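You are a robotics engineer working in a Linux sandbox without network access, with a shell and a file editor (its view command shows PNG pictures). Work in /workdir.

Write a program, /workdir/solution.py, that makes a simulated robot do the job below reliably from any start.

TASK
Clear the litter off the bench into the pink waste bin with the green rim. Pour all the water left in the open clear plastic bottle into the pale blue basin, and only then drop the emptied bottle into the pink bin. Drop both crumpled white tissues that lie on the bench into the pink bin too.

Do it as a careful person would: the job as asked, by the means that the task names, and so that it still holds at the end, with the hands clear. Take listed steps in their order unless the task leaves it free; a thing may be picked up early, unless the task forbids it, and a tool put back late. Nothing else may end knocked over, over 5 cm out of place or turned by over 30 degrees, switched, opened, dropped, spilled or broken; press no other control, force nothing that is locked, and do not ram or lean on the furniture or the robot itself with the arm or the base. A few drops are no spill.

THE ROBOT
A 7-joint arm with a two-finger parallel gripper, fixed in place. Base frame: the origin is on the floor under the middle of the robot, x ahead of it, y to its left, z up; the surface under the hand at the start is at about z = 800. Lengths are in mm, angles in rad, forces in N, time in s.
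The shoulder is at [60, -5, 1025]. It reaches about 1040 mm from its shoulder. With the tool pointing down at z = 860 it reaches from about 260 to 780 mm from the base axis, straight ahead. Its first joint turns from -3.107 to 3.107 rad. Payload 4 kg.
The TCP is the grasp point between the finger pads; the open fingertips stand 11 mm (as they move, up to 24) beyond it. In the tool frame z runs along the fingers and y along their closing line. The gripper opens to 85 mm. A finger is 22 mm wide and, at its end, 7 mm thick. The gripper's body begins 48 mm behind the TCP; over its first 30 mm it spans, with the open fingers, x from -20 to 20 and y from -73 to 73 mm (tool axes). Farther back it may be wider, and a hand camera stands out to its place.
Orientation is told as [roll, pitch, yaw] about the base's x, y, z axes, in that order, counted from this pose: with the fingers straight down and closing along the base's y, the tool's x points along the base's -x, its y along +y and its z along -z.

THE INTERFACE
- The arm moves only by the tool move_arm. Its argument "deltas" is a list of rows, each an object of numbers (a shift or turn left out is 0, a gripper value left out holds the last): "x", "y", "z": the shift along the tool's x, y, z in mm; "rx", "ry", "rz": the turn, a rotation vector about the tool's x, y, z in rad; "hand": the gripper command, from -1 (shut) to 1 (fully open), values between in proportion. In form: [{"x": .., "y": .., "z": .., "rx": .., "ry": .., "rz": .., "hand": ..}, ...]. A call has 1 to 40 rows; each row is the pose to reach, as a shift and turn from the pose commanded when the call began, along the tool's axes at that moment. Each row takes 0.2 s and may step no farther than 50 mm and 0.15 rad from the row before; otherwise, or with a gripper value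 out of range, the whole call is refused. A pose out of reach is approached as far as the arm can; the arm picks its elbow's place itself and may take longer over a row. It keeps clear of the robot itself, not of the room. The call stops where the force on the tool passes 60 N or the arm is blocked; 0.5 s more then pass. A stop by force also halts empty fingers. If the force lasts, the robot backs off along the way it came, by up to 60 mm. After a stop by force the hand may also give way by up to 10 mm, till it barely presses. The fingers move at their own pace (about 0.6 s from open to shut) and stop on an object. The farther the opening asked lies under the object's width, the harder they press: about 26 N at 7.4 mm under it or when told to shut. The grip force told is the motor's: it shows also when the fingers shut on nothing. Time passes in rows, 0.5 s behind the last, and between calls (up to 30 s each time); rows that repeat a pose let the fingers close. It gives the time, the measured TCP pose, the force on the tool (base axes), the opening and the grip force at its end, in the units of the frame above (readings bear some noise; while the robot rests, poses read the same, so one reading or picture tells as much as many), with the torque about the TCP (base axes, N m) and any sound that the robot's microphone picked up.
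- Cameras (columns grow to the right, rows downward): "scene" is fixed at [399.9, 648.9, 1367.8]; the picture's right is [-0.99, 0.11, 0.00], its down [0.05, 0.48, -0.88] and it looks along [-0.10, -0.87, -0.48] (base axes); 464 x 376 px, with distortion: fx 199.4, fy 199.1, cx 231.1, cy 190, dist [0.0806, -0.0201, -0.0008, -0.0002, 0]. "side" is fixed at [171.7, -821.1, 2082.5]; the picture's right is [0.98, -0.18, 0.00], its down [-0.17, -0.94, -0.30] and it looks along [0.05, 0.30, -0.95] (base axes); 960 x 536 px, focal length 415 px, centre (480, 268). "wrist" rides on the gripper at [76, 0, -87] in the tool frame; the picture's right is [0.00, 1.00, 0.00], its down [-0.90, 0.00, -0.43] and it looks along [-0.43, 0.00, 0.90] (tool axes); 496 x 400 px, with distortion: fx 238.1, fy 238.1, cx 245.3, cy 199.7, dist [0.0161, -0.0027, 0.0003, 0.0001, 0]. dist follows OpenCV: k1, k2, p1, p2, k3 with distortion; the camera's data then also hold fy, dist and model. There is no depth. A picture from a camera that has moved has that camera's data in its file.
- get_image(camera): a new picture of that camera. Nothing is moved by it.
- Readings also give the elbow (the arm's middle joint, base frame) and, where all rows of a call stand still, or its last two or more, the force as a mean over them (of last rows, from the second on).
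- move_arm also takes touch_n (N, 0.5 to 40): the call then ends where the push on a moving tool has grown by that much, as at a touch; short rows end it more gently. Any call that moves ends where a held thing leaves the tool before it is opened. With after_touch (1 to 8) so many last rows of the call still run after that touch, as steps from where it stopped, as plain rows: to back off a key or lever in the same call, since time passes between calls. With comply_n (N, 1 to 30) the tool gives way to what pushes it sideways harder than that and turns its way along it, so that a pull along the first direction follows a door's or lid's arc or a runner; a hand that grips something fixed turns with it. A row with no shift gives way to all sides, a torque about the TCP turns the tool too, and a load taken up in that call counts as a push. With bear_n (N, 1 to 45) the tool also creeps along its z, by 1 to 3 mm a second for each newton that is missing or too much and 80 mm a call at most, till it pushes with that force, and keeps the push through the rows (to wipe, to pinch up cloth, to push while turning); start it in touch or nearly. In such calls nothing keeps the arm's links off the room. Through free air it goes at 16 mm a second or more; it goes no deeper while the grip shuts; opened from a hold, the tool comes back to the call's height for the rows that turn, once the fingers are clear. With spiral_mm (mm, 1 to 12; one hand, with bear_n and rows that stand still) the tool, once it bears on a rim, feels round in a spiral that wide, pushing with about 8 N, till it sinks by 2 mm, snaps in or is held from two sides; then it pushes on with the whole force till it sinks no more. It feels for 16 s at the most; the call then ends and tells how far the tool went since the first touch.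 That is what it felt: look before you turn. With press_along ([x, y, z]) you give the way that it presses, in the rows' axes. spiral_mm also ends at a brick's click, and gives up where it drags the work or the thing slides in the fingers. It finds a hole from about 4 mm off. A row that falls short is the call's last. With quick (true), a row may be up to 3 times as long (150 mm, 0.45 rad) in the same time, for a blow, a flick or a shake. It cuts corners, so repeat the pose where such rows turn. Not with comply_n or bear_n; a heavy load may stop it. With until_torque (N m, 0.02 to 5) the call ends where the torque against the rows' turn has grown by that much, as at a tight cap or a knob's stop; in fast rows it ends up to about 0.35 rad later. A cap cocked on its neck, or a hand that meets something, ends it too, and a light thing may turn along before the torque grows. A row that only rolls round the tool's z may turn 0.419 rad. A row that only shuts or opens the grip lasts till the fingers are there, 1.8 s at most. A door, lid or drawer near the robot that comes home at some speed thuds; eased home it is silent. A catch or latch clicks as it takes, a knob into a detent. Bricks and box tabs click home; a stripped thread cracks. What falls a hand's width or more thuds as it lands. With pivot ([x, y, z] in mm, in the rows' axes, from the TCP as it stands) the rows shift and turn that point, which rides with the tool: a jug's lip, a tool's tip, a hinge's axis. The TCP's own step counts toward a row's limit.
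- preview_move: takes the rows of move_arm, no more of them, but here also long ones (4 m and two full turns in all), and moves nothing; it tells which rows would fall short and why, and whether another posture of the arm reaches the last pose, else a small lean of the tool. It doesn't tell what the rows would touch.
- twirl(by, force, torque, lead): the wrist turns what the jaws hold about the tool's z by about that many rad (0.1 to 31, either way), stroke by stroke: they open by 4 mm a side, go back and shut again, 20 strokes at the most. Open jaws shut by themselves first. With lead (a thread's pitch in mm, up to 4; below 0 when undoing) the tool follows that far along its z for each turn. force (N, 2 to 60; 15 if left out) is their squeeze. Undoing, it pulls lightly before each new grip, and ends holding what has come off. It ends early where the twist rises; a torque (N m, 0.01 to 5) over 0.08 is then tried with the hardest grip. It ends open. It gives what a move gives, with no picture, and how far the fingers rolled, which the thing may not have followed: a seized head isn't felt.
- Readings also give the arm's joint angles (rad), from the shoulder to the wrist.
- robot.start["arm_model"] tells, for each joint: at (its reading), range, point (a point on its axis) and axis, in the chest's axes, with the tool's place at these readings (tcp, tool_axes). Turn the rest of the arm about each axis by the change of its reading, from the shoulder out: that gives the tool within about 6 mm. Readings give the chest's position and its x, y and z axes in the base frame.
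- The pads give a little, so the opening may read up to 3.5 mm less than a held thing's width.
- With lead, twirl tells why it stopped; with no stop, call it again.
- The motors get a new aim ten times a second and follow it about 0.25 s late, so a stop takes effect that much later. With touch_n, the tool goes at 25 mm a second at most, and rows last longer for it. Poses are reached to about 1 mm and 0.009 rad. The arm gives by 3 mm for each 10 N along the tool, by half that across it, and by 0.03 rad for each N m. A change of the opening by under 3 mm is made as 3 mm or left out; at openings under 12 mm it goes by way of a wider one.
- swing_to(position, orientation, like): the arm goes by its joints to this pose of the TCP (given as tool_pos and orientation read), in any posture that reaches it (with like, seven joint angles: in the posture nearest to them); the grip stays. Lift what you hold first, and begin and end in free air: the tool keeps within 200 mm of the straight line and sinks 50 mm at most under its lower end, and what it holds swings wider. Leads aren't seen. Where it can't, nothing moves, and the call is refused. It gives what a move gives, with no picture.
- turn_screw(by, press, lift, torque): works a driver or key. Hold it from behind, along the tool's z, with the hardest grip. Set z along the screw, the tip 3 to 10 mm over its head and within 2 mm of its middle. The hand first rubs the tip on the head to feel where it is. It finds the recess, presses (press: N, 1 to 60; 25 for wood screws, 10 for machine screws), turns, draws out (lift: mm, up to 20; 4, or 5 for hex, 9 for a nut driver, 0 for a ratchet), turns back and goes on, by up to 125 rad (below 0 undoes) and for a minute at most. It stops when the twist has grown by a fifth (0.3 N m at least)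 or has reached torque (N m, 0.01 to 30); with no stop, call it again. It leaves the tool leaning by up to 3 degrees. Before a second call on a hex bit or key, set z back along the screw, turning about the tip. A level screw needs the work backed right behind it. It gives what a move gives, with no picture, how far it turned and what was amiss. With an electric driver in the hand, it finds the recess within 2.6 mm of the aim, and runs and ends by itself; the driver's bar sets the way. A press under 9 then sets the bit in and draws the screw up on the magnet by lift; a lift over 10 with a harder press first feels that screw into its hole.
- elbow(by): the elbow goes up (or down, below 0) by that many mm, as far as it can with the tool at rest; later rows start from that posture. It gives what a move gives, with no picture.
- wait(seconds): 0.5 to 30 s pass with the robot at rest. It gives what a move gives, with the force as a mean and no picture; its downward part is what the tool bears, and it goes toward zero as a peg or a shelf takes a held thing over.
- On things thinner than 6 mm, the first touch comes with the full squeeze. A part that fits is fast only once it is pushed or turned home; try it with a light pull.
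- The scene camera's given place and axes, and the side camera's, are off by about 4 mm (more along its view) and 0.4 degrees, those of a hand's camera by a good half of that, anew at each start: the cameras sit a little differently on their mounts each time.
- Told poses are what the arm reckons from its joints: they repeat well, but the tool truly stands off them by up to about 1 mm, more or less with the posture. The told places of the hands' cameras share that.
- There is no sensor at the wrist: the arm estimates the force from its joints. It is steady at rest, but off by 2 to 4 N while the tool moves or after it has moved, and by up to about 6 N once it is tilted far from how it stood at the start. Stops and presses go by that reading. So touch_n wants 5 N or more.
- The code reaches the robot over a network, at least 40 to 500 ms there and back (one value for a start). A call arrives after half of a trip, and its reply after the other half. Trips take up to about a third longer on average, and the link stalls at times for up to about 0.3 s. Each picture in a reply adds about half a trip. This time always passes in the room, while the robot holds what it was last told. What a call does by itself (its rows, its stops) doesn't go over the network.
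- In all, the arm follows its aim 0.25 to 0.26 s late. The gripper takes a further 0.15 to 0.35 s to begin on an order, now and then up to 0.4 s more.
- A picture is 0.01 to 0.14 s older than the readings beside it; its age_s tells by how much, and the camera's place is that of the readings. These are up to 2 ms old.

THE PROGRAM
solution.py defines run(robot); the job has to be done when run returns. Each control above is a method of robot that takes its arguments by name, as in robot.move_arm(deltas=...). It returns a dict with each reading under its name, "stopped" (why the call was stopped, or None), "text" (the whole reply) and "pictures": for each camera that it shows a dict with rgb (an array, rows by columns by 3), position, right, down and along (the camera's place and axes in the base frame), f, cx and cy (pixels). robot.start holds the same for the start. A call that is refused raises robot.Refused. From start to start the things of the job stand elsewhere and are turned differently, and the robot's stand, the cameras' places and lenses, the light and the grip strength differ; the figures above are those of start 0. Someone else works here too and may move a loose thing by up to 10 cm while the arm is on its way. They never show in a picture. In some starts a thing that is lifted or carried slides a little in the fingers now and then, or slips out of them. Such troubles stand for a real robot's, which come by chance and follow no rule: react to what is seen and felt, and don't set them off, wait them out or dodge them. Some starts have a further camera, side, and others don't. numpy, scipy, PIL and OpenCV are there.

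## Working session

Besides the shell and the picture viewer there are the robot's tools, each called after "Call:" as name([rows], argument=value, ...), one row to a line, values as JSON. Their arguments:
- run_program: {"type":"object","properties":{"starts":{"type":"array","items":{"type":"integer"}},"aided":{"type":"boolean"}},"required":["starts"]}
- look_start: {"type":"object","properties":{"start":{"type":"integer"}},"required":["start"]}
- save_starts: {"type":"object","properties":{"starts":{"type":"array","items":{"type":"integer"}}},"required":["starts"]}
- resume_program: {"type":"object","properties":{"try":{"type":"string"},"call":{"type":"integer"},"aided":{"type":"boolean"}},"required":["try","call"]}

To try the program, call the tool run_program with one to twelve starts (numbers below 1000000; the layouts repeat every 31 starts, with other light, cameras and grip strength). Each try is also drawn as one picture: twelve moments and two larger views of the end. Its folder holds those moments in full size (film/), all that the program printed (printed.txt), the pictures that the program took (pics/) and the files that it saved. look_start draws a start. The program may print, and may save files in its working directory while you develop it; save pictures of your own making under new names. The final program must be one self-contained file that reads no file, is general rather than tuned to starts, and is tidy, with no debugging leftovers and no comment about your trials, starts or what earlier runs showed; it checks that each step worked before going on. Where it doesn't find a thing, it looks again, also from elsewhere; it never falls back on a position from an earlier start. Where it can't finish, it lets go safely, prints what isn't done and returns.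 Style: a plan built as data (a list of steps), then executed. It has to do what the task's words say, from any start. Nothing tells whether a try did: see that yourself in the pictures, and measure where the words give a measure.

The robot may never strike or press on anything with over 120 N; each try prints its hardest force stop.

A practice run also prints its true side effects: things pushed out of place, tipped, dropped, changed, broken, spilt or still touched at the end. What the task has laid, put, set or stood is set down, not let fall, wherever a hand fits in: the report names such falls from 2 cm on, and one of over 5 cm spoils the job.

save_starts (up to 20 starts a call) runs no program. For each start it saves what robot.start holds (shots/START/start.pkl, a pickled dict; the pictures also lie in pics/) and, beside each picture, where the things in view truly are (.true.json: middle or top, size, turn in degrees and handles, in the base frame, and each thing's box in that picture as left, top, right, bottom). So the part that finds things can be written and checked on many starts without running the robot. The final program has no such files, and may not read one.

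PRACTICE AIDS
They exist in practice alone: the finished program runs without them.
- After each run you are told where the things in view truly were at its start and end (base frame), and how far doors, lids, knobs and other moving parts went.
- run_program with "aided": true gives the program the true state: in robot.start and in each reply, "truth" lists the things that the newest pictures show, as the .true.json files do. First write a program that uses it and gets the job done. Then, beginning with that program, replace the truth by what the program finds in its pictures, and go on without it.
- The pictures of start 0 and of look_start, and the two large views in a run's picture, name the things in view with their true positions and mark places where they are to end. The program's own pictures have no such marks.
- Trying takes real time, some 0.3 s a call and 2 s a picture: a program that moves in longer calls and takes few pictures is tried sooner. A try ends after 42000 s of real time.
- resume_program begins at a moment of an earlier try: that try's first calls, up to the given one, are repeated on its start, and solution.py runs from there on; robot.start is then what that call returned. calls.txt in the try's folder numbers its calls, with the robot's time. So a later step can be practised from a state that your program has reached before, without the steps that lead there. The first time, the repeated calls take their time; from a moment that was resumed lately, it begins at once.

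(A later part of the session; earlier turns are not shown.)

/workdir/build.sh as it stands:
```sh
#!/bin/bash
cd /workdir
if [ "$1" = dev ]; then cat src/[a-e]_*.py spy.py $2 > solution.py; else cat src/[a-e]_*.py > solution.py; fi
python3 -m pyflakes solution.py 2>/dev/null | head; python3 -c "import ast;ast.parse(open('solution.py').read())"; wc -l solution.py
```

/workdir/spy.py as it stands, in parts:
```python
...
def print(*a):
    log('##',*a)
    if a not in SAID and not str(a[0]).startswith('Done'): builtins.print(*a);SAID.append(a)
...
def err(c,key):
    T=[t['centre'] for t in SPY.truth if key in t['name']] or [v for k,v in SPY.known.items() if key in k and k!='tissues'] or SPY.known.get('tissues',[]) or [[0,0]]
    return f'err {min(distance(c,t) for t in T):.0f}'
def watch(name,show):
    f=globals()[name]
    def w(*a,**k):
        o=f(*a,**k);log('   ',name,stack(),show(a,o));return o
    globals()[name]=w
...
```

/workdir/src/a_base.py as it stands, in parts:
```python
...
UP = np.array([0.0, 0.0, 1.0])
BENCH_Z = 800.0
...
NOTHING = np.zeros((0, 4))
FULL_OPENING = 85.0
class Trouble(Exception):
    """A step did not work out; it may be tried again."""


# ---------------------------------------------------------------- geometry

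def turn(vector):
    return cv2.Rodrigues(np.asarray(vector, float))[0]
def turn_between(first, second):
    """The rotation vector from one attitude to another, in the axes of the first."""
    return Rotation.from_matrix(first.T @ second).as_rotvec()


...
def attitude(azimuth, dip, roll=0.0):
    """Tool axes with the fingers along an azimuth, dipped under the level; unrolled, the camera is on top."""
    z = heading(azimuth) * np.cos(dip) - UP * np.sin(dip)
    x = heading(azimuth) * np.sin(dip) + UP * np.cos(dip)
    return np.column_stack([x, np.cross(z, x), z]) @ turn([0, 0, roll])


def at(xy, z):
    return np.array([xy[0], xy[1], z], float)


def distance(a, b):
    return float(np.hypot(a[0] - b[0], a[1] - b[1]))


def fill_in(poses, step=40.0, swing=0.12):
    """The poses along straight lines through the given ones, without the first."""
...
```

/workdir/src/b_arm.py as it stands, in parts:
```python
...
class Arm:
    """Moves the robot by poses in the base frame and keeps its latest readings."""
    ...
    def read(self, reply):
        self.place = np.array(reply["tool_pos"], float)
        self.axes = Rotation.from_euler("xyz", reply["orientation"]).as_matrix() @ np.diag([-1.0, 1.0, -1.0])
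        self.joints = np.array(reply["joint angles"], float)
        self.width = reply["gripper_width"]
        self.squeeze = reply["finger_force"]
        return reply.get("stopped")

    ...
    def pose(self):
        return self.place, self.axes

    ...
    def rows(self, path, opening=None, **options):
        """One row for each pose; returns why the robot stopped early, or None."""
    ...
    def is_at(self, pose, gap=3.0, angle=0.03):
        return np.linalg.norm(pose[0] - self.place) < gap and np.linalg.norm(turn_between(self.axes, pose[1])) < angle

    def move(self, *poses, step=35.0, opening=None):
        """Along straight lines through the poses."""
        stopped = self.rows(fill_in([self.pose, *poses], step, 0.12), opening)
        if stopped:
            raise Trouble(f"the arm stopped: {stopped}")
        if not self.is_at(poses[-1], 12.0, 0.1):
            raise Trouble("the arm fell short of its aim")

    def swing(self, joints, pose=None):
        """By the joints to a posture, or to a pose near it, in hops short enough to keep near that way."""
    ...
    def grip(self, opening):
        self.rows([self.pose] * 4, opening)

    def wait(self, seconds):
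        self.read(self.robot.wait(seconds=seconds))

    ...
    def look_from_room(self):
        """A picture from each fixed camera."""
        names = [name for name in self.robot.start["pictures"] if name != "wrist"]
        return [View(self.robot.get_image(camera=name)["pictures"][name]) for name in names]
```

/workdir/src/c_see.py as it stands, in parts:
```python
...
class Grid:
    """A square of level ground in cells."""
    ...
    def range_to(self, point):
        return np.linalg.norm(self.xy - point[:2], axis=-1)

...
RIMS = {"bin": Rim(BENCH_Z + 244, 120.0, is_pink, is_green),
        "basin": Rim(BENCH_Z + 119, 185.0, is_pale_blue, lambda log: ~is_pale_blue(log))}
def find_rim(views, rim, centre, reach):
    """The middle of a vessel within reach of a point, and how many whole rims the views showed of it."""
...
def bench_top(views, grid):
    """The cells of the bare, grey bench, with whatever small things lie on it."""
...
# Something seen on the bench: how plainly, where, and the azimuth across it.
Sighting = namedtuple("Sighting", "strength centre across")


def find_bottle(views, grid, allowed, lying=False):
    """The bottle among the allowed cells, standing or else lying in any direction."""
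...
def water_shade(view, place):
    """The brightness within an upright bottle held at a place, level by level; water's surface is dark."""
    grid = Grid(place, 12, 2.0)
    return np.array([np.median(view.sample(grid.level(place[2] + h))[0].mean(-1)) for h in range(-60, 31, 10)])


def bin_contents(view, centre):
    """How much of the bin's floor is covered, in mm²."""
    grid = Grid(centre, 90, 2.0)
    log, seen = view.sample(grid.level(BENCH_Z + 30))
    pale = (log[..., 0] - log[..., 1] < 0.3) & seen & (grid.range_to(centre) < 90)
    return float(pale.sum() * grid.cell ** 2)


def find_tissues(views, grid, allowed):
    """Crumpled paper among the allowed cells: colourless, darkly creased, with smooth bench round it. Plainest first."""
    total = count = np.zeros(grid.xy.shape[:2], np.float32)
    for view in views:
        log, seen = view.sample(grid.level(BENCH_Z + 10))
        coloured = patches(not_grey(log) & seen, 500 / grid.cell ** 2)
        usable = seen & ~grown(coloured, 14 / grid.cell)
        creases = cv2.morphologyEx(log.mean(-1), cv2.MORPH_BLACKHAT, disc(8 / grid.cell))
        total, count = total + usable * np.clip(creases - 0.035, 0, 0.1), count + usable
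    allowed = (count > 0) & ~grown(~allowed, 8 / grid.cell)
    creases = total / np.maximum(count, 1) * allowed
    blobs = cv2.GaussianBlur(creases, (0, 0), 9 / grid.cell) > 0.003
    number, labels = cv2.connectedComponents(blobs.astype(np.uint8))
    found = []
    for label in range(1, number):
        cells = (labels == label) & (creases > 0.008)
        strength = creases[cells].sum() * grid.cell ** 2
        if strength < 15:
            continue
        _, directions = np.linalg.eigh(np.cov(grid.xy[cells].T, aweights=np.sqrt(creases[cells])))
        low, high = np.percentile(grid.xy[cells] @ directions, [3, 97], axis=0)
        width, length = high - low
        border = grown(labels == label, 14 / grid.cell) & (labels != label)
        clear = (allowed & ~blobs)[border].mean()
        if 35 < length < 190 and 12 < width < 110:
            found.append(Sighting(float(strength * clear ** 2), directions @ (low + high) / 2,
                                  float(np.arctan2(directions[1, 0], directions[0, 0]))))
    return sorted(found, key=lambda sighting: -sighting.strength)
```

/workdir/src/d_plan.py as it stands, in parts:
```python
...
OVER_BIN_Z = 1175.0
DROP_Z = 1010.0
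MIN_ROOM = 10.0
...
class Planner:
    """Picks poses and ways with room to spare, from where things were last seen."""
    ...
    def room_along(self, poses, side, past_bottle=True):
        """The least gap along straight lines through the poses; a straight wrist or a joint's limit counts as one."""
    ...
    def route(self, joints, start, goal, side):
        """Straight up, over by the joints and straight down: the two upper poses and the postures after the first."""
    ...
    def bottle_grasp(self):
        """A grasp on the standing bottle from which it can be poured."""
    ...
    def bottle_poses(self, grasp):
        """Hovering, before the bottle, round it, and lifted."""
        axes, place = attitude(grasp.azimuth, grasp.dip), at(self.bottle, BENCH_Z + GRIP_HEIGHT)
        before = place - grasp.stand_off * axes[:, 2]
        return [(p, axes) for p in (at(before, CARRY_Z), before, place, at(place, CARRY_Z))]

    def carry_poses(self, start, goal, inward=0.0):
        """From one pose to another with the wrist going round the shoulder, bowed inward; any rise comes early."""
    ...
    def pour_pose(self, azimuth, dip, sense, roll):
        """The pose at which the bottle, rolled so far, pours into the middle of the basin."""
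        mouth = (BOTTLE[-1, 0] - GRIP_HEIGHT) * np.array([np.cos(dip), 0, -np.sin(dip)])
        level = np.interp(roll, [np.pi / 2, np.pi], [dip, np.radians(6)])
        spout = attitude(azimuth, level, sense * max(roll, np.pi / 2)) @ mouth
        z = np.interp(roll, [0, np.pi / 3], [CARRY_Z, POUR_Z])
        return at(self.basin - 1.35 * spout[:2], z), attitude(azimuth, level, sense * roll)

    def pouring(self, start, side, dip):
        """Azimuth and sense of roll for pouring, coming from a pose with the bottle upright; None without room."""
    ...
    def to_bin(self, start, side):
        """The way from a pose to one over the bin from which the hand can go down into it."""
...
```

```bash
cd /workdir && cat src/d_plan.py
```

```text
# ---------------------------------------------------------------- planning

CARRY_Z = 1070.0        # the held bottle clears the basin's rim
POUR_Z = 1025.0
SAFE_Z = 1150.0         # the fingers clear everything on the bench
OVER_BIN_Z = 1175.0
DROP_Z = 1010.0
MIN_ROOM = 10.0
DRAWN_IN = (0.0, 0.0, 1.55)     # upper arm and elbow joints at which the wrist can turn any way

# A side grasp: the fingers' azimuth and dip, the wrist's side, and how far off the hand stops for a close look.
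Grasp = namedtuple("Grasp", "azimuth dip side stand_off")


class Planner:
    """Picks poses and ways with room to spare, from where things were last seen."""

    def __init__(self, model):
        self.model = model
        self.bin = self.basin = self.bottle = None
        self.load = NOTHING

    def room(self, joints, pose=None, past_bottle=True):
        """The least gap round the arm in a posture."""
        place, axes, elbow, wrist = self.model.forward(joints)
        if pose is not None:
            place, axes = pose
        hand = np.vstack([HAND, self.load])
        hand = np.column_stack([hand[:, :3] @ axes.T + place, hand[:, 3]])
        balls = np.vstack([hand, [[*(wrist + (elbow - wrist) * t), 55] for t in (0.25, 0.5, 0.75, 1)]])
        out, z, size = np.hypot(*(balls[:, :2] - self.model.shoulder[:2]).T), balls[:, 2], balls[:, 3]
        column = np.hypot(out, np.maximum(z - self.model.shoulder[2] - 60, 0)) - size - 60
        shelf = np.maximum(700 - out, 1400 - z) - size
        bench = (z - size)[6:len(HAND)] - BENCH_Z
        gaps = [column[:len(hand)].min(), shelf.min(), bench.min()]
        things = [(self.bin, BIN), (self.basin, BASIN), (self.bottle if past_bottle else None, BOTTLE)]
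        return min(gaps + [gap_to(balls, centre, shape) for centre, shape in things if centre is not None])

    def room_along(self, poses, side, past_bottle=True):
        """The least gap along straight lines through the poses; a straight wrist or a joint's limit counts as one."""
        least, last = np.inf, None
        for pose in [poses[0], *fill_in(poses, 50.0, 0.3)]:
            joints = self.model.posture(*pose, side)
            if joints is None or last is not None and np.abs(joints - last).max() > 1.2:
                return -np.inf
            least = min(least, self.room(joints, pose, past_bottle), 200 * self.model.slack(joints), 100 * abs(joints[5]))
            if least < 0:
                return -np.inf
            last = joints
        return least

    def route(self, joints, start, goal, side):
        """Straight up, over by the joints and straight down: the two upper poses and the postures after the first."""
        options = []
        for top in (0.0, 1000.0, 1080.0, SAFE_Z, SAFE_Z + 80):
            first, second = [(at(place, max(place[2], top)), axes) for place, axes in (start, goal)]
            begin = joints if top <= start[0][2] else self.model.posture(*first, 1 if joints[5] >= 0 else -1)
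            end = self.model.posture(*second, side)
            if begin is None or end is None or self.model.slack(end) < 0.03:
                continue
            drawn_in = [np.array([self.model.azimuth(self.model.forward(q)[3]), *DRAWN_IN, *q[4:]]) for q in (begin, end)]
            for postures in ([end], [drawn_in[1], end], [*drawn_in, end]):
                way = [a + (b - a) * t for a, b in zip([begin, *postures], postures) for t in np.linspace(0.05, 1, 14)]
                lowest = min(self.model.forward(q)[0][2] for q in way)
                room = min(self.room(q) for q in way)
                if room >= min(MIN_ROOM, self.room(begin)):
                    merit = min(room, 60) + 0.1 * min(lowest - SAFE_Z, 0) - 0.001 * top - 15 * len(postures)
                    options.append((merit, len(options), first, second, postures))
        if not options:
            raise Trouble("there is no free way for the arm")
        return max(options)[2:]

    def bottle_grasp(self):
        """A grasp on the standing bottle from which it can be poured."""
        for dips, stand_off in (((20, 28), 80.0), ((20, 28, 35), 45.0)):
            options = []
            for dip, offset, side in itertools.product(np.radians(dips), np.radians(range(-130, 131, 10)), (1, -1)):
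                grasp = Grasp(self.model.azimuth(self.bottle) + offset, dip, side, stand_off)
                room = self.room_along(self.bottle_poses(grasp), side, past_bottle=False)
                if room >= MIN_ROOM:
                    options.append((min(room, 70) - 150 * dip - 8 * abs(offset - 0.7), grasp))
            for _, grasp in sorted(options, reverse=True):
                if self.pouring(self.bottle_poses(grasp)[3], grasp.side, grasp.dip):
                    return grasp
        raise Trouble("there is no room to take the bottle from its side")

    def bottle_poses(self, grasp):
        """Hovering, before the bottle, round it, and lifted."""
        axes, place = attitude(grasp.azimuth, grasp.dip), at(self.bottle, BENCH_Z + GRIP_HEIGHT)
        before = place - grasp.stand_off * axes[:, 2]
        return [(p, axes) for p in (at(before, CARRY_Z), before, place, at(place, CARRY_Z))]

    def carry_poses(self, start, goal, inward=0.0):
        """From one pose to another with the wrist going round the shoulder, bowed inward; any rise comes early."""
        hand = self.model.lengths[2]
        wrists = [place - hand * axes[:, 2] for place, axes in (start, goal)]
        a0, a1 = map(self.model.azimuth, wrists)
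        r0, r1 = (distance(wrist, self.model.shoulder) for wrist in wrists)
        poses = []
        for t in np.linspace(0, 1, 9):
            axes = start[1] @ turn(t * turn_between(start[1], goal[1]))
            wrist = self.model.around(a0 + t * wrap(a1 - a0), r0 + t * (r1 - r0) - inward * np.sin(np.pi * t), 0)
            poses.append((at(wrist + hand * axes[:, 2], np.interp(t, [0, 0.375], [start[0][2], goal[0][2]])), axes))
        return poses

    def pour_pose(self, azimuth, dip, sense, roll):
        """The pose at which the bottle, rolled so far, pours into the middle of the basin."""
        mouth = (BOTTLE[-1, 0] - GRIP_HEIGHT) * np.array([np.cos(dip), 0, -np.sin(dip)])
        level = np.interp(roll, [np.pi / 2, np.pi], [dip, np.radians(6)])
        spout = attitude(azimuth, level, sense * max(roll, np.pi / 2)) @ mouth
        z = np.interp(roll, [0, np.pi / 3], [CARRY_Z, POUR_Z])
        return at(self.basin - 1.35 * spout[:2], z), attitude(azimuth, level, sense * roll)

    def pouring(self, start, side, dip):
        """Azimuth and sense of roll for pouring, coming from a pose with the bottle upright; None without room."""
        options = []
        for offset, sense in itertools.product(np.radians(range(-60, 61, 15)), (1, -1)):
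            azimuth = self.model.azimuth(self.basin) + offset
            pour = [self.pour_pose(azimuth, dip, sense, roll) for roll in np.radians([0, 60, 90, 130, 170])]
            room = self.room_along(self.carry_poses(start, pour[0]) + pour[1:], side, past_bottle=False)
            if room >= MIN_ROOM:
                options.append((min(room, 60) - 10 * abs(offset), azimuth, sense))
        return max(options)[1:] if options else None

    def pinch(self, place, across, opening, now):
        """Poses (above, near, at) for taking a lying thing from above, the fingers closing along an azimuth."""
        options = []
        leans = [(0.0, 0.0)] + list(itertools.product((0.2, 0.4, 0.6), np.radians(range(0, 360, 45))))
        for (lean, towards), skew, flip in itertools.product(leans, (0, -0.35, 0.35, -0.8, 0.8), (1, -1)):
            axes = turn(lean * heading(towards)) @ attitude(across + skew + flip * np.pi / 2, np.pi / 2)
            penalty = 60 * lean + 25 * abs(skew) + 2 * np.linalg.norm(turn_between(now, axes))
            if options and 45 - penalty <= max(options)[0]:
                continue
            tips = [[x, s * (w / 2 + 7), out] for x in (-11, 11) for s in (-1, 1) for w, out in ((0, 24), (opening, 19))]
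            grasp = at(place, place[2] + 2.5 - (np.array(tips) @ axes[2]).min())
            near = grasp - 110 * axes[:, 2]
            for shift in (0.0, 50.0):
                away = at(near[:2] - self.bin, 0) / distance(near, self.bin)
                poses = [(p, axes) for p in (at(near + shift * away, SAFE_Z - 50), near + 0.4 * shift * away, grasp)]
                room = self.room_along(poses, 1)
                if room >= MIN_ROOM:
                    options.append((min(room, 45) - penalty - 0.05 * shift, len(options), poses))
        if not options:
            raise Trouble("there is no room for the hand beside it")
        return max(options)[2]

    def to_bin(self, start, side):
        """The way from a pose to one over the bin from which the hand can go down into it."""
        options = []
        dips, offsets, rolls = np.radians([50, 65, 80]), np.radians(range(-90, 91, 30)), np.radians(range(-135, 136, 45))
        for dip, offset, roll in itertools.product(dips, offsets, rolls):
            axes = attitude(self.model.azimuth(self.bin) + offset, dip, roll)
            twist = np.linalg.norm(turn_between(start[1], axes))
            options.append((twist - 1.5 * dip, len(options), axes))
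        reach = distance(start[0], self.model.shoulder) + distance(self.bin, self.model.shoulder)
        inward = np.clip(reach / 2 - 430, 0, 0.25 * distance(start[0], self.bin))
        for least in (42.0, 25.0, MIN_ROOM):
            for _, _, axes in sorted(options):
                above, within = (at(self.bin, OVER_BIN_Z), axes), (at(self.bin, DROP_Z), axes)
                if self.room_along([above, within], side) >= least:
                    for bow in (inward, 0.0):
                        way = self.carry_poses(start, above, bow)
                        if self.room_along(way, side) >= least:
                            return way
        raise Trouble("there is no way to the bin")
```

```bash
cd /workdir && cat src/e_job.py; cat spy.py
```

```text
# ---------------------------------------------------------------- the job

BOTTLE_GRIP = 43.0      # the opening asked on the bottle: firm, but gentle on thin plastic
PINCH_OPENING = 70.0
POUR_ROLLS = np.radians([*range(6, 60, 6), *range(60, 124, 2), *range(124, 171, 5)])


class Job:
    """The steps of the job, and what is known so far."""

    def __init__(self, robot):
        self.arm = Arm(robot)
        self.model = self.arm.model
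        self.planner = Planner(self.model)
        self.held = None
        self.grasp = None
        self.tissues = []
        self.dismissed = []
        self.covered = 0.0
        self.surveys = 0
        self.views = None

    # ------------------------------------------------ getting about and looking

    def travel(self, pose, side=1):
        """Brings the empty hand to a pose."""
        arm = self.arm
        near = distance(arm.place, pose[0]) < 60 and np.linalg.norm(turn_between(arm.axes, pose[1])) < 0.5
        if not (near and side == arm.side and self.planner.room_along([arm.pose, pose], side) >= MIN_ROOM):
            first, second, postures = self.planner.route(arm.joints, arm.pose, pose, side)
            if first[0][2] > arm.place[2] + 3:
                arm.move(first)
            for joints in postures[:-1]:
                arm.swing(joints)
            arm.swing(postures[-1], second)
        if not arm.is_at(pose):
            arm.move(pose)

    def survey(self, height, azimuths=None):
        """Pictures of the bench from above, from the bin to past the basin; each survey looks from other places."""
        if azimuths is None:
            low, high = sorted(map(self.model.azimuth, (self.planner.bin, self.planner.basin)))
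            azimuths = np.linspace(high + 0.05, low - 0.3, int((high - low + 0.35) / 0.6) + 2)
        shift, radius = ((0.0, 440), (0.08, 430), (-0.15, 470), (0.22, 400))[self.surveys % 4]
        self.surveys += 1
        views = []
        for azimuth in np.add(azimuths, shift):
            self.travel((self.model.around(azimuth, radius, height), attitude(azimuth, np.pi / 2, 2.85)))
            views.append(self.arm.look())
        return views

    def free_bench(self, views, grid):
        """The cells of the bench that are within reach and clear of the bin and the basin."""
        reach = grid.range_to(self.model.shoulder)
        return (bench_top(views, grid) & (reach > 170) & (reach < 780)
                & (grid.range_to(self.planner.bin) > 95) & (grid.range_to(self.planner.basin) > 150))

    def sight(self, vessel, views, least):
        """Looks for the bin or the basin near where it was; returns how far off it now is, or None if not seen."""
        old = getattr(self.planner, vessel)
        centre, score = find_rim(views, RIMS[vessel], old, 150)
        if score < least:
            return None
        setattr(self.planner, vessel, centre)
        return distance(centre, old)

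    def find_vessels(self):
        views = self.arm.look_from_room()
        for sweep in (None, np.linspace(0.9, -2.1, 6)):
            if sweep is not None:
                views = self.survey(1220, sweep)
            rough = {vessel: find_rim(views, rim, self.model.shoulder, 1000) for vessel, rim in RIMS.items()}
            if min(score for _, score in rough.values()) > 0.15:
                self.planner.bin, self.planner.basin = rough["bin"][0], rough["basin"][0]
                self.views = self.survey(1220)
                if all([self.sight(vessel, self.views, 0.15) is not None for vessel in RIMS]):
                    return
        raise Trouble("the bin or the basin is not in sight")

    # ------------------------------------------------ the bottle

    def search_bottle(self):
        views, self.views = self.views or self.survey(1220), None
        for vessel in RIMS:
            self.sight(vessel, views, 0.25)
        grid = Grid(self.model.shoulder, 780, 6.0)
        allowed = self.free_bench(views, grid)
        for place in self.dismissed:
            allowed &= grid.range_to(place) > 40
        centre, contrast = find_bottle(views, grid, allowed)
        if contrast < 0.1:
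            raise Trouble("the bottle is not in sight")
        self.planner.bottle = centre

    def sight_bottle(self):
        """Where the hand's camera now sees the bottle, near where it was."""
        view, grid = self.arm.look(), Grid(self.planner.bottle, 140, 4.0)
        allowed = ((grid.range_to(view.origin) > 45) & (grid.range_to(self.planner.bin) > 120)
                   & (grid.range_to(self.planner.basin) > 170))
        centre, contrast = find_bottle([view], grid, allowed)
        if contrast < 0.1:
            self.planner.bottle = None
            raise Trouble("the bottle is no longer where it was")
        return centre

    def approach_bottle(self):
        """Brings the open fingers round the bottle, looking at each stop; False if it has to be planned anew."""
        arm, planner = self.arm, self.planner
        self.grasp = planner.bottle_grasp()
        hover, before = planner.bottle_poses(self.grasp)[:2]
        self.travel(hover, self.grasp.side)
        for pose in (hover, before):
            if not arm.is_at(pose):
                arm.move(pose)
            centre = self.sight_bottle()
            if distance(centre, planner.bottle) > 22:
                planner.bottle = centre
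                return False
        planner.bottle = centre
        before, around = planner.bottle_poses(self.grasp)[1:3]
        arm.move(before, around, step=20)
        off = at(self.sight_bottle() - planner.bottle, 0)
        if abs(off @ around[1][:, 1]) > 12 or np.linalg.norm(off) > 35:
            planner.bottle = planner.bottle + off[:2]
            arm.move(before)
            return False
        return True

    def take_bottle(self):
        if self.held == "bottle":
            return
        if self.planner.bottle is None:
            self.search_bottle()
        if not any(self.approach_bottle() for _ in range(4)):
            raise Trouble("the bottle is not found at the same place twice")
        lifted = self.planner.bottle_poses(self.grasp)[3]
        self.arm.grip(BOTTLE_GRIP)
        axis = self.arm.axes.T @ UP
        self.hold("bottle", [[*axis * h, r] for h, r in ((-55, 25), (0, 25), (25, 25), (70, 15))])
        self.planner.bottle = None
        self.carry(lifted, step=20)

    def over_basin(self):
        """Carries the upright bottle over the basin; returns the pouring pose as a function of the roll."""
        arm, planner = self.arm, self.planner
        for _ in range(3):
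            way = planner.pouring(arm.pose, arm.side, self.grasp.dip)
            if way is None:
                raise Trouble("there is no room to pour")
            upright = planner.pour_pose(way[0], self.grasp.dip, way[1], 0.0)
            self.carry(*planner.carry_poses(arm.pose, upright)[1:], step=25)
            poses = [planner.pour_pose(way[0], self.grasp.dip, way[1], roll) for roll in POUR_ROLLS]
            view = arm.look(planner.load)
            moved = self.sight("basin", [view, *arm.look_from_room()], 0.1)
            if moved is not None and moved < 45:
                return upright, poses, view
        raise Trouble("the basin is not seen under the bottle")

    def pour(self):
        """Pours, and again until the water's dark surface is gone or pouring changes nothing more."""
        arm = self.arm
        upright, poses, view = self.over_basin()
        shade = water_shade(view, arm.place)
        for _ in range(2):
            stopped = arm.rows(poses)
            if not stopped:
                arm.wait(3.0)
            self.check_hold()
            tipped = np.linalg.norm(turn_between(arm.axes, poses[-1][1])) < 0.15 and not stopped
            reached = int(np.argmin([np.linalg.norm(turn_between(arm.axes, axes)) for _, axes in poses]))
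            self.carry(*poses[reached::-8], upright)
            if not tipped:
                raise Trouble("the bottle could not be tipped right over")
            before, shade = shade, water_shade(arm.look(), arm.place)
            if (shade - before).max() > 0.12:
                return

    # ------------------------------------------------ the tissues

    def search_tissues(self):
        views = self.survey(1130)
        for vessel in RIMS:
            self.sight(vessel, views, 0.25)
        grid = Grid(self.model.shoulder, 780, 2.0)
        allowed = self.free_bench(views, grid)
        if self.planner.bottle is not None:
            allowed &= grid.range_to(self.planner.bottle) > 60
        self.tissues = [tissue for tissue in find_tissues(views, grid, allowed) if tissue.strength > 20
                        and all(distance(tissue.centre, place) > 40 for place in self.dismissed)]

    def sight_tissue(self, tissue):
        """The tissue as the hand's camera now sees it, near where it was; None if there is none."""
        views, grid = [self.arm.look()], Grid(tissue.centre, 240, 2.0)
        found = [other for other in find_tissues(views, grid, self.free_bench(views, grid))
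                 if other.strength > 20 and distance(other.centre, tissue.centre) < 140]
        return max(found, key=lambda other: other.strength / (40 + distance(other.centre, tissue.centre)), default=None)

    def approach_tissue(self, tissue):
        """Brings the open fingers just over a tissue; returns the poses for the pinch, or None if it is none."""
        stage = 0
        for _ in range(8):
            poses = self.planner.pinch(at(tissue.centre, BENCH_Z), tissue.across, PINCH_OPENING, self.arm.axes)
            self.travel(poses[min(stage, 1)])
            if stage == 2:
                return poses
            expected, tissue = tissue, self.sight_tissue(tissue)
            if tissue is None:
                return None
            stage = stage + 1 if distance(tissue.centre, expected.centre) < 25 else 0
        return None

    def take_tissue(self):
        if self.held == "tissue":
            return
        if not self.tissues:
            self.search_tissues()
        while self.tissues:
            tissue = self.tissues.pop(0)
            poses = self.approach_tissue(tissue)
            if poses:
                above, near, down = poses
                self.arm.move(down, step=20, opening=PINCH_OPENING)
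                self.arm.grip(0.0)
                self.hold("tissue", [[x, 0, 15, 25] for x in (-45, 45)])
                self.carry(near, above)
                return
        raise Trouble("no tissue is in sight")

    def check_bench(self):
        """Looks the bench over once more, and bins any tissue that is still there."""
        self.search_tissues()
        if any(self.approach_tissue(tissue) for tissue in self.tissues):
            self.take_tissue()
            self.drop_in_bin()
            raise Trouble("a tissue was still on the bench")

    # ------------------------------------------------ holding and letting go

    def hold(self, thing, balls):
        self.held, self.planner.load = thing, np.array(balls, float)
        self.check_hold()

    def check_hold(self):
        if self.arm.width < {"bottle": BOTTLE_GRIP + 1.5, "tissue": 0.7}[self.held]:
            thing = self.held
            self.release()
            raise Trouble(f"the {thing} is not in the fingers")

    def carry(self, *poses, step=30.0):
        try:
            self.arm.move(*poses, step=step)
        except Trouble:
            self.arm.wait(1.0)
            self.check_hold()
            raise
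        self.check_hold()

    def release(self):
        self.arm.grip(FULL_OPENING)
        self.held, self.planner.load = None, NOTHING

    def drop_in_bin(self):
        arm, planner = self.arm, self.planner
        for _ in range(3):
            way = planner.to_bin(arm.pose, arm.side)
            self.carry(*way[1:])
            moved = self.sight("bin", [arm.look(planner.load)], 0.15)
            if moved is None:
                self.sight("bin", arm.look_from_room(), 0.15)
            elif moved < 25:
                break
        else:
            raise Trouble("the bin is not seen under the hand")
        above, within = [(at(planner.bin, z), way[-1][1]) for z in (OVER_BIN_Z, DROP_Z)]
        self.carry(above, within)
        self.release()
        arm.move(above)
        self.covered = bin_contents(arm.look(), planner.bin)

    def recover(self):
        """After trouble: an empty hand goes straight up."""
        if self.held is None and self.arm.place[2] < SAFE_Z - 50:
            self.arm.move((at(self.arm.place, SAFE_Z - 50), self.arm.axes))

    def withdraw(self):
        azimuth = self.model.azimuth(self.arm.place)
        self.travel((self.model.around(azimuth, 400, 1220), attitude(azimuth, np.pi / 2, 2.85)))


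# ---------------------------------------------------------------- the plan

Task = namedtuple("Task", "aim needs steps")
FIND, POUR = "find the bin and the basin", "pour the bottle's water into the basin"
PLAN = [
    Task(FIND, None, [Job.find_vessels]),
    Task(POUR, FIND, [Job.take_bottle, Job.pour]),
    Task("drop the emptied bottle into the bin", POUR, [Job.take_bottle, Job.drop_in_bin]),
    Task("drop the first tissue into the bin", FIND, [Job.take_tissue, Job.drop_in_bin]),
    Task("drop the second tissue into the bin", FIND, [Job.take_tissue, Job.drop_in_bin]),
    Task("see that no tissue is left on the bench", FIND, [Job.check_bench]),
    Task("draw the hand clear", None, [Job.withdraw]),
]
ATTEMPTS = 5


def carry_out(job, task, refused):
    """Does a task's steps, starting over after trouble; returns the last trouble, or None when it is done."""
    trouble = None
    for _ in range(ATTEMPTS):
        try:
            if trouble:
                job.recover()
            for step in task.steps:
                step(job)
            return None
        except (Trouble, refused) as error:
            trouble = error
            print(f"{task.aim}: {error}")
    return trouble


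def run(robot):
    job = Job(robot)
    undone = {}
    for task in PLAN:
        trouble = f"could not {task.needs}" if task.needs in undone else carry_out(job, task, robot.Refused)
        if trouble:
            undone[task.aim] = trouble
    for aim, trouble in undone.items():
        print(f"Not done: {aim} ({trouble})")
    if not undone:
        print("Done: the water is in the basin; the bottle and both tissues are in the bin.")


# ---- development only
import json,builtins,sys,time,traceback
LOG=open('out.txt','w')
def log(*a): builtins.print(*a,file=LOG,flush=True)
def print(*a):
    log('##',*a)
    if a not in SAID and not str(a[0]).startswith('Done'): builtins.print(*a);SAID.append(a)
SAID=[]
np.set_printoptions(precision=2,suppress=True,linewidth=250)
SKIP=('time','tool_pos','orientation','force','ft_torque','gripper_width','finger_force','joint angles','elbow','chest position','chest axes','mean force',"joints allow a turn about the tool's z of")
def stack():
    f=sys._getframe(2);o=[]
    while f and f.f_code.co_name!='carry_out':
        if f.f_code.co_name[0]!='<' and f.f_code.co_name not in('rows','look','w','g'): o.append(f.f_code.co_name)
        f=f.f_back
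    return '/'.join(o[::-1])
class Spy:
    def __init__(s,r):
        s.r=r;s.start=r.start;s.Refused=r.Refused;s.truth=r.start.get('truth',[]);s.n=0;s.log=open('log.jsonl','w');s.last=r.start;s.known={};s.note()
    def note(s):
        for t in s.truth:
            k=t['name']
            if t['centre'][2]>1400: continue
            if 'tissue' in k:
                old=s.known.setdefault('tissues',[])
                if len(old)<2 and all(distance(o,t['centre'])>5 for o in old): old.append(t['centre'])
                elif all(distance(o,t['centre'])>8 for o in old) and t['centre'][2]<830 and distance(t['centre'],s.known['pink waste bin'])>100:
                    print('MOVED tissue',old,t['centre']);old.append(t['centre'])
                continue
            if k in s.known and distance(s.known[k],t['centre'])>8 and ('bottle' not in k or (t['centre'][2]<885 and distance(t['centre'],s.known['pink waste bin'])>100)): print('MOVED',k,s.known[k],t['centre'],t.get('tilt'))
            s.known[k]=t['centre']
    def __getattr__(s,k):
        f=getattr(s.r,k)
        def g(**kw):
            tag=stack()
            try: o=f(**kw)
            except s.Refused as e:
                print('REFUSED',tag,k,str(e)[:100]);raise
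            s.n+=1
            if k=='get_image':
                s.truth=o.get('truth',[]);s.note()
                s.log.write(json.dumps(dict(n=s.n,tag=tag,truth=s.truth,width=s.last['gripper_width'],tool=list(map(float,s.last['tool_pos'])),ori=list(map(float,s.last['orientation'])),pos=list(map(float,o['pictures'][kw['camera']]['position']))))+'\n');s.log.flush()
                b=[t for t in s.truth if 'bottle' in t['name'] and t['centre'][2]>885]
                if b and 40<s.last['gripper_width']<52 and kw['camera']=='wrist':
                    R=Rotation.from_euler('xyz',s.last['orientation']).as_matrix()@np.diag([-1.,1,-1]);log('   inhand',(R.T@np.subtract(b[0]['centre'],s.last['tool_pos'])).round(),b[0]['tilt'])
            else:
                s.last=o
                extra=[l for l in o['text'].split('\n') if l.split(':')[0] not in SKIP and not l.startswith('truth')]
                log(s.n,tag,o['time'],np.round(o['tool_pos']),np.array(o['joint angles']),o['gripper_width'],o['finger_force'],o['stopped'] or '',extra or '')
                if o['stopped']: print('STOPPED',tag,o['stopped'])
            return o
        return g
def err(c,key):
    T=[t['centre'] for t in SPY.truth if key in t['name']] or [v for k,v in SPY.known.items() if key in k and k!='tissues'] or SPY.known.get('tissues',[]) or [[0,0]]
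    return f'err {min(distance(c,t) for t in T):.0f}'
def watch(name,show):
    f=globals()[name]
    def w(*a,**k):
        o=f(*a,**k);log('   ',name,stack(),show(a,o));return o
    globals()[name]=w
watch('find_rim',lambda a,o:(lambda k:f"{k} {o[0]} {o[1]:.2f} {err(o[0],k)}")('bin' if a[1].radius<150 else 'basin'))
watch('find_bottle',lambda a,o:f"{o[0]} {o[1]:.2f} {err(o[0],'bottle')}")
watch('find_tissues',lambda a,o:' '.join(f"[{t.strength:.0f} {t.centre.round()} {t.length:.0f}x{t.width:.0f} {err(t.centre,'tissue')}]" for t in o[:5]))
watch('water_shade',lambda a,o:o)
watch('bin_contents',lambda a,o:o)
_run=run
def run(robot):
    global SPY
    SPY=Spy(robot);t0=time.process_time();_run(SPY);log('cpu',time.process_time()-t0)
```

```bash
cd /workdir && cp src/e_job.py v/e_job_old.py && cat > src/e_job.py <<'EOF'


# ---------------------------------------------------------------- the job

BOTTLE_GRIP = 43.0      # the opening asked on the bottle: firm, but gentle on thin plastic
POUR_ROLLS = np.radians([*range(6, 60, 6), *range(60, 124, 2), *range(124, 171, 5)])

# How a lying thing is taken from above: the opening before and after, and the balls that stand for it in the hand.
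Pinch = namedtuple("Pinch", "opening grip load")
PINCHES = {"tissue": Pinch(70.0, 0.0, [[x, 0, 15, 25] for x in (-45, 45)]),
           "bottle": Pinch(FULL_OPENING, BOTTLE_GRIP, [[x, 0, 0, 25] for x in (-65, -22, 22, 65)])}


class Job:
    """The steps of the job, and what is known so far."""

    def __init__(self, robot):
        self.arm = Arm(robot)
        self.model = self.arm.model
        self.planner = Planner(self.model)
        self.surveys = 0
        self.views = None       # pictures of the bench that are yet to be searched for the bottle
        self.tissues = []       # sightings that are yet to be followed up
        self.grasp = None
        self.held = None        # "bottle", "tissue" or nothing
        self.lift = []          # the poses through which the held thing was lifted
        self.way_out = []       # the poses that lead the hand back up from among the things

    # ------------------------------------------------ getting about and looking

    def travel(self, *poses, side=1):
        """Brings the empty hand to the last pose: straight if that is near and free, else by way of the others."""
        arm, goal = self.arm, poses[-1]
        near = distance(arm.place, goal[0]) < 60 and np.linalg.norm(turn_between(arm.axes, goal[1])) < 0.5
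        if near and side == arm.side and self.planner.room_along([arm.pose, goal], side) >= MIN_ROOM:
            way = [goal]
        else:
            self.back_out()
            first, second, postures = self.planner.route(arm.joints, arm.pose, poses[0], side)
            if first[0][2] > arm.place[2] + 3:
                arm.move(first)
            for joints in postures[:-1]:
                arm.swing(joints)
            arm.swing(postures[-1], second)
            way = poses
        self.way_out = poses[::-1]
        if not arm.is_at(goal):
            arm.move(*way)

    def back_out(self):
        poses = [pose for pose in self.way_out if pose[0][2] > self.arm.place[2] + 8]
        if poses:
            self.arm.move(*poses)
        self.way_out = []

    def survey(self, height, azimuths=None):
        """Pictures of the bench from above, from the bin to past the basin; each survey looks from other places."""
        if azimuths is None:
            low, high = sorted(map(self.model.azimuth, (self.planner.bin, self.planner.basin)))
            azimuths = np.linspace(high + 0.05, low - 0.3, int((high - low + 0.35) / 0.6) + 2)
        shift, radius = ((0.0, 440), (0.08, 430), (-0.15, 470), (0.22, 400))[self.surveys % 4]
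        self.surveys += 1
        views = []
        for azimuth in np.add(azimuths, shift):
            self.travel((self.model.around(azimuth, radius, height), attitude(azimuth, np.pi / 2, 2.85)))
            views.append(self.arm.look())
        return views

    def free_bench(self, views, grid):
        """The cells of the bench that are within reach and clear of the bin and the basin."""
        reach = grid.range_to(self.model.shoulder)
        return (bench_top(views, grid) & (reach > 170) & (reach < 780)
                & (grid.range_to(self.planner.bin) > 95) & (grid.range_to(self.planner.basin) > 150))

    def sight_vessel(self, vessel, views, least):
        """Looks for the bin or the basin near where it was; returns how far off it now is, or infinity if unseen."""
        old = getattr(self.planner, vessel)
        centre, score = find_rim(views, RIMS[vessel], old, 150)
        if score < least:
            return np.inf
        setattr(self.planner, vessel, centre)
        return distance(centre, old)

    def find_vessels(self):
        """Roughly by the fixed cameras, or else in a sweep all round; then exactly from above."""
        for look in (self.arm.look_from_room, lambda: self.survey(1220, np.linspace(0.9, -2.1, 6))):
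            views = look()
            rough = {vessel: find_rim(views, rim, self.model.shoulder, 1000) for vessel, rim in RIMS.items()}
            if min(score for _, score in rough.values()) > 0.15:
                self.planner.bin, self.planner.basin = rough["bin"][0], rough["basin"][0]
                self.views = self.survey(1220)
                if max(self.sight_vessel(vessel, self.views, 0.15) for vessel in RIMS) < np.inf:
                    return
        raise Trouble("the bin or the basin is not in sight")

    def search_bench(self, height):
        """A new survey, which also tells if the bin or the basin has been moved."""
        views = self.survey(height)
        for vessel in RIMS:
            self.sight_vessel(vessel, views, 0.5)
        return views

    # ------------------------------------------------ the standing bottle

    def sight_bottle(self):
        """What is most like the bottle in a new picture, near where it was."""
        view, grid = self.arm.look(), Grid(self.planner.bottle, 140, 4.0)
        allowed = ((grid.range_to(view.origin) > 45) & (grid.range_to(self.planner.bin) > 120)
                   & (grid.range_to(self.planner.basin) > 170))
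        return find_bottle([view], grid, allowed)

    def approach_bottle(self):
        """Brings the open fingers round the bottle, looking at each stop; False if it has been moved meanwhile."""
        arm, planner = self.arm, self.planner
        self.grasp = planner.bottle_grasp()
        hover, before = planner.bottle_poses(self.grasp)[:2]
        for way in ([hover], [hover, before]):
            self.travel(*way, side=self.grasp.side)
            expected, seen = planner.bottle, self.sight_bottle()
            if seen.strength < BOTTLE_LIKENESS:
                self.back_out()
                planner.bottle = None
                raise Trouble("the bottle is no longer where it was")
            planner.bottle = seen.centre
            if distance(seen.centre, expected) > 18:
                return False
        before, around = planner.bottle_poses(self.grasp)[1:3]
        arm.move(before, around, step=20)
        seen = self.sight_bottle()
        off = at(seen.centre - planner.bottle, 0)
        if seen.strength > BOTTLE_LIKENESS and (abs(off @ around[1][:, 1]) > 14 or np.linalg.norm(off) > 50):
            self.back_out()
            planner.bottle = seen.centre
            return False
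        return True

    def take_bottle(self):
        """Takes the standing bottle from its side, so that it can be poured."""
        if self.held:
            return
        if self.planner.bottle is None:
            views, self.views = self.views or self.search_bench(1220), None
            grid = Grid(self.model.shoulder, 780, 6.0)
            seen = find_bottle(views, grid, self.free_bench(views, grid))
            if seen.strength < BOTTLE_LIKENESS:
                raise Trouble("no standing bottle is in sight")
            self.planner.bottle = seen.centre
        if not any(self.approach_bottle() for _ in range(4)):
            raise Trouble("the bottle is not found at the same place twice")
        lift, self.planner.bottle = self.planner.bottle_poses(self.grasp)[2:], None
        axis = self.arm.axes.T @ UP
        self.pick_up("bottle", BOTTLE_GRIP, [[*axis * h, r] for h, r in ((-55, 25), (0, 25), (25, 25), (70, 15))], lift)

    def pour(self):
        """Pours, and once more unless the water's dark surface is seen to have gone."""
        arm, planner = self.arm, self.planner
        for _ in range(3):
            way = planner.pouring(arm.pose, arm.side, self.grasp.dip)
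            if way is None:
                raise Trouble("there is no room to pour")
            upright, *poses = [planner.pour_pose(way[0], self.grasp.dip, way[1], roll) for roll in (0.0, *POUR_ROLLS)]
            self.carry(*planner.carry_poses(arm.pose, upright)[1:], step=25)
            view = arm.look(planner.load)
            if self.vessel_shift("basin", view) < 45:
                break
        else:
            raise Trouble("the basin is not seen under the bottle")
        shade = water_shade(view, arm.place)
        for _ in range(2):
            stopped = arm.rows(poses)
            arm.wait(0.5 if stopped else 3.0)
            self.check_hold()
            tipped = arm.is_at(poses[-1], 30.0, 0.15)
            reached = int(np.argmin([np.linalg.norm(turn_between(arm.axes, axes)) for _, axes in poses]))
            self.carry(*poses[reached::-8], upright)
            if not tipped:
                raise Trouble("the bottle could not be tipped right over")
            before, shade = shade, water_shade(arm.look(), arm.place)
            if (shade - before).max() > 0.12:
                return

    # ------------------------------------------------ lying things

    def lying_things(self, thing, views, centre, half):
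        """The tissues, or the bottle on its side, that the views show round a point; plainest first."""
        grid = Grid(centre, half, 2.0 if thing == "tissue" else 6.0)
        allowed = self.free_bench(views, grid)
        if thing == "bottle":
            seen = find_bottle(views, grid, allowed, lying=True)
            return [seen] if seen.strength > BOTTLE_LIKENESS else []
        if self.planner.bottle is not None:
            allowed &= grid.range_to(self.planner.bottle) > 60
        return find_tissues(views, grid, allowed)

    def pinch_up(self, thing, seen):
        """Takes a lying thing from above, looking again at each stop on the way down; False if it isn't there."""
        pinch, stops = PINCHES[thing], 0
        for _ in range(8):
            above, near, down = self.planner.pinch(seen.centre, seen.across, pinch.opening, self.arm.axes)
            self.travel(*[above, near][:stops + 1])
            if stops == 2:
                self.arm.move(down, step=20, opening=pinch.opening)
                self.pick_up(thing, pinch.grip, pinch.load, [down, near, above])
                return True
            found = [(distance(other.centre, seen.centre), other)
                     for other in self.lying_things(thing, [self.arm.look()], seen.centre, 240)]
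            found = [(gap, other) for gap, other in found if gap < 140]
            if not found:
                break
            gap, seen = max(found, key=lambda pair: pair[1].strength / (40 + pair[0]))
            stops = stops + 1 if gap < 25 else 0
        return False

    def take_emptied_bottle(self):
        """It is still in the hand, unless it has slipped out; then it may lie or stand."""
        if not self.held and self.planner.bottle is None:
            self.views = self.search_bench(1220)
            if any(self.pinch_up("bottle", seen) for seen in self.lying_things("bottle", self.views, self.model.shoulder, 780)):
                return
        self.take_bottle()

    def search_tissues(self):
        self.tissues = self.lying_things("tissue", self.search_bench(1130), self.model.shoulder, 780)

    def follow_sightings(self):
        while self.tissues and not self.held:
            self.pinch_up("tissue", self.tissues.pop(0))

    def take_tissue(self):
        self.follow_sightings()
        if not self.held:
            self.search_tissues()
            self.follow_sightings()
        if not self.held:
            raise Trouble("no tissue is in sight")

    def check_bench(self):
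        """Looks the bench over once more, and bins any tissue that is still there."""
        if not self.held:
            self.search_tissues()
            self.follow_sightings()
        if self.held:
            self.drop_in_bin()
            raise Trouble("a tissue was still on the bench")

    # ------------------------------------------------ holding and letting go

    def pick_up(self, thing, grip, load, lift):
        self.arm.grip(grip)
        self.held, self.planner.load, self.lift = thing, np.array(load, float), lift
        self.check_hold()
        self.carry(*lift[1:], step=20)
        self.way_out = []

    def check_hold(self):
        thing, arm = self.held, self.arm
        if arm.width < 0.7 or thing == "bottle" and arm.width < BOTTLE_GRIP + 1.5 and arm.squeeze < 3:
            self.release()
            raise Slip(f"the {thing} is not in the fingers")

    def carry(self, *poses, step=30.0):
        try:
            self.arm.move(*poses, step=step)
        except Trouble:
            self.arm.wait(1.0)
            self.check_hold()
            raise
        self.check_hold()

    def release(self):
        self.arm.grip(FULL_OPENING)
        self.held, self.planner.load = None, NOTHING

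    def vessel_shift(self, vessel, view):
        """How far the vessel under the hand is from where it was: by the hand's picture, else by the fixed cameras."""
        shift = self.sight_vessel(vessel, [view], 0.06 if vessel == "basin" else 0.15)
        return shift if shift < np.inf else self.sight_vessel(vessel, self.arm.look_from_room(), 0.15)

    def lower_into_bin(self):
        arm, planner = self.arm, self.planner
        self.back_out()
        for _ in range(3):
            way = planner.to_bin(arm.pose, arm.side)
            self.carry(*way[1:])
            if self.vessel_shift("bin", arm.look(planner.load)) < 25:
                above, within = [(at(planner.bin, z), way[-1][1]) for z in (OVER_BIN_Z, DROP_Z)]
                self.way_out = [above]
                self.carry(above, within)
                return
        raise Trouble("the bin is not seen under the hand")

    def drop_in_bin(self):
        """Lets go below the rim and looks in. A thing that slips out right over the bin has gone in too."""
        try:
            self.lower_into_bin()
            self.release()
        except Slip:
            if distance(self.arm.place, self.planner.bin) > 90:
                raise
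        self.back_out()
        if bin_contents(self.arm.look(), self.planner.bin) < 2000:
            raise Trouble("nothing is seen in the bin")

    def put_back(self):
        """Sets what the hand holds down where it was taken, and draws the hand up."""
        self.back_out()
        if self.held:
            (place, axes), *upper = self.lift
            self.carry(*self.planner.carry_poses(self.arm.pose, upper[-1])[1:], *upper[::-1], (place + 20 * UP, axes))
            self.arm.rows(fill_in([self.arm.pose, (place, axes)], 5.0), touch_n=8)
            if self.held == "bottle":
                self.planner.bottle = place[:2]
            self.release()
            self.arm.move(*upper)

    def withdraw(self):
        azimuth = self.model.azimuth(self.arm.place)
        self.travel((self.model.around(azimuth, 400, 1220), attitude(azimuth, np.pi / 2, 2.85)))


# ---------------------------------------------------------------- the plan

Task = namedtuple("Task", "aim needs steps")
FIND, POUR = "find the bin and the basin", "pour the bottle's water into the basin"
PLAN = [
    Task(FIND, None, [Job.find_vessels]),
    Task(POUR, FIND, [Job.take_bottle, Job.pour]),
    Task("drop the emptied bottle into the bin", POUR, [Job.take_emptied_bottle, Job.drop_in_bin]),
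    Task("drop the first tissue into the bin", FIND, [Job.take_tissue, Job.drop_in_bin]),
    Task("drop the second tissue into the bin", FIND, [Job.take_tissue, Job.drop_in_bin]),
    Task("see that no tissue is left on the bench", FIND, [Job.check_bench]),
    Task("draw the hand clear", None, [Job.withdraw]),
]


def carry_out(job, aim, steps, attempts=5):
    """Does the steps, starting over after trouble; returns the last trouble, or None once they are done."""
    trouble = None
    for _ in range(attempts):
        try:
            for step in steps:
                step(job)
            return None
        except (Trouble, job.arm.robot.Refused) as error:
            trouble = error
            print(f"{aim}: {error}")
    return trouble


def run(robot):
    job = Job(robot)
    undone = {}
    for aim, needs, steps in PLAN:
        if needs in undone:
            undone[aim] = f"could not {needs}"
        elif undone and job.held:
            undone[aim] = f"could not put the {job.held} back"
        elif trouble := carry_out(job, aim, steps):
            undone[aim] = trouble
            carry_out(job, "let go safely", [Job.put_back], attempts=2)
    for aim, trouble in undone.items():
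        print(f"Not done: {aim} ({trouble})")
    if not undone:
        print("Done: the water is in the basin; the bottle and both tissues are in the bin.")
EOF
python3 --version
python3 - <<'EOF'
import re
p='/workdir/src/a_base.py'; s=open(p).read()
s=s.replace('''    """A step did not work out; it may be tried again."""
''','''    """A step did not work out; it may be tried again."""


class Slip(Trouble):
    """What the hand should hold is not in its fingers."""
''')
open(p,'w').write(s)
p='/workdir/src/c_see.py'; s=open(p).read()
s=s.replace('''Sighting = namedtuple("Sighting", "strength centre across")
''','''Sighting = namedtuple("Sighting", "strength centre across")
BOTTLE_LIKENESS = 0.21      # the least strength at which a sighting is taken for the bottle
''')
s=s.replace('''    return sorted(found, key=lambda sighting: -sighting.strength)''','''    return sorted((tissue for tissue in found if tissue.strength > 20), key=lambda tissue: -tissue.strength)''')
open(p,'w').write(s)
p='/workdir/src/d_plan.py'; s=open(p).read()
s=s.replace("def pinch(self, place, across, opening, now):","def pinch(self, centre, across, opening, now):")
s=s.replace("grasp = at(place, place[2] + 2.5 - (np.array(tips) @ axes[2]).min())","grasp = at(centre, BENCH_Z + 2.5 - (np.array(tips) @ axes[2]).min())")
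open(p,'w').write(s)
p='/workdir/spy.py'; s=open(p).read()
s=s.replace('''watch('find_bottle',lambda a,o:f"{o[0]} {o[1]:.2f} {err(o[0],'bottle')}")''','''watch('find_bottle',lambda a,o:f"{o.centre} {o.strength:.2f} {err(o.centre,'bottle')} across {o.across:.2f}")''')
s=s.replace("{t.centre.round()} {t.length:.0f}x{t.width:.0f} ","{t.centre.round()} ")
open(p,'w').write(s)
EOF
cat sumr.py; ./build.sh dev; ls runs; grep -n "python" runs/010*/*/printed.txt 2>/dev/null | head -2
```

```text
Python 3.13.15
import sys,glob,re,numpy as np
for d in sorted(glob.glob('runs/'+sys.argv[1])):
    L=open(d+'/out.txt').read().split('\n')
    g=lambda k:[l for l in L if l.startswith('    '+k)]
    vec=lambda l:np.array(re.search(r'\[(.*?)\]',l).group(1).split(),float)
    B=g('find_bottle');fb=[f"{l.split()[-3]}/{np.linalg.norm(vec(l)-vec(B[0])):.0f}" for l in B]
    bc=[l.split()[-1][:-2] for l in g('bin_contents')]
    w=[l.split(']')[2].split()[:2] for l in L if re.match(r'\d+ take_\w+/grip',l)]
    rim=[]
    for k in (' bin ',' basin '):
        R=[l for l in g('find_rim') if k in l and 'sight' in l];rim.append(f"{max(np.linalg.norm(vec(l)-vec(R[0])) for l in R):.0f}/{min(float(l.split()[-3]) for l in R):.2f}")
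    W=[vec(l) for l in g('water_shade')];ws=[f'{(b-a).max():.2f}' for a,b in zip(W,W[1:])]
    T=[','.join(re.findall(r'\[(\d+) \[',l)[:3]) or '-' for l in g('find_tissues')]
    print(d[9:].replace('start',''),'B',*fb,'| W',*ws,'| bin',*bc,'| w',*['/'.join(x) for x in w],'| rim',*rim,'| T',*T)
1065 solution.py
003_start0
004_start10
004_start13
004_start28
004_start5
005_start10
005_start13
005_start28
005_start38
005_start5
005_start58
008_start201
008_start202
008_start203
008_start204
009_start205
009_start206
009_start207
009_start208
009_start209
009_start210
009_start211
009_start212
009_start213
009_start214
009_start215
009_start216
010_start217
010_start218
010_start219
010_start220
010_start221
010_start222
010_start223
010_start224
010_start225
010_start226
010_start241
010_start243
```

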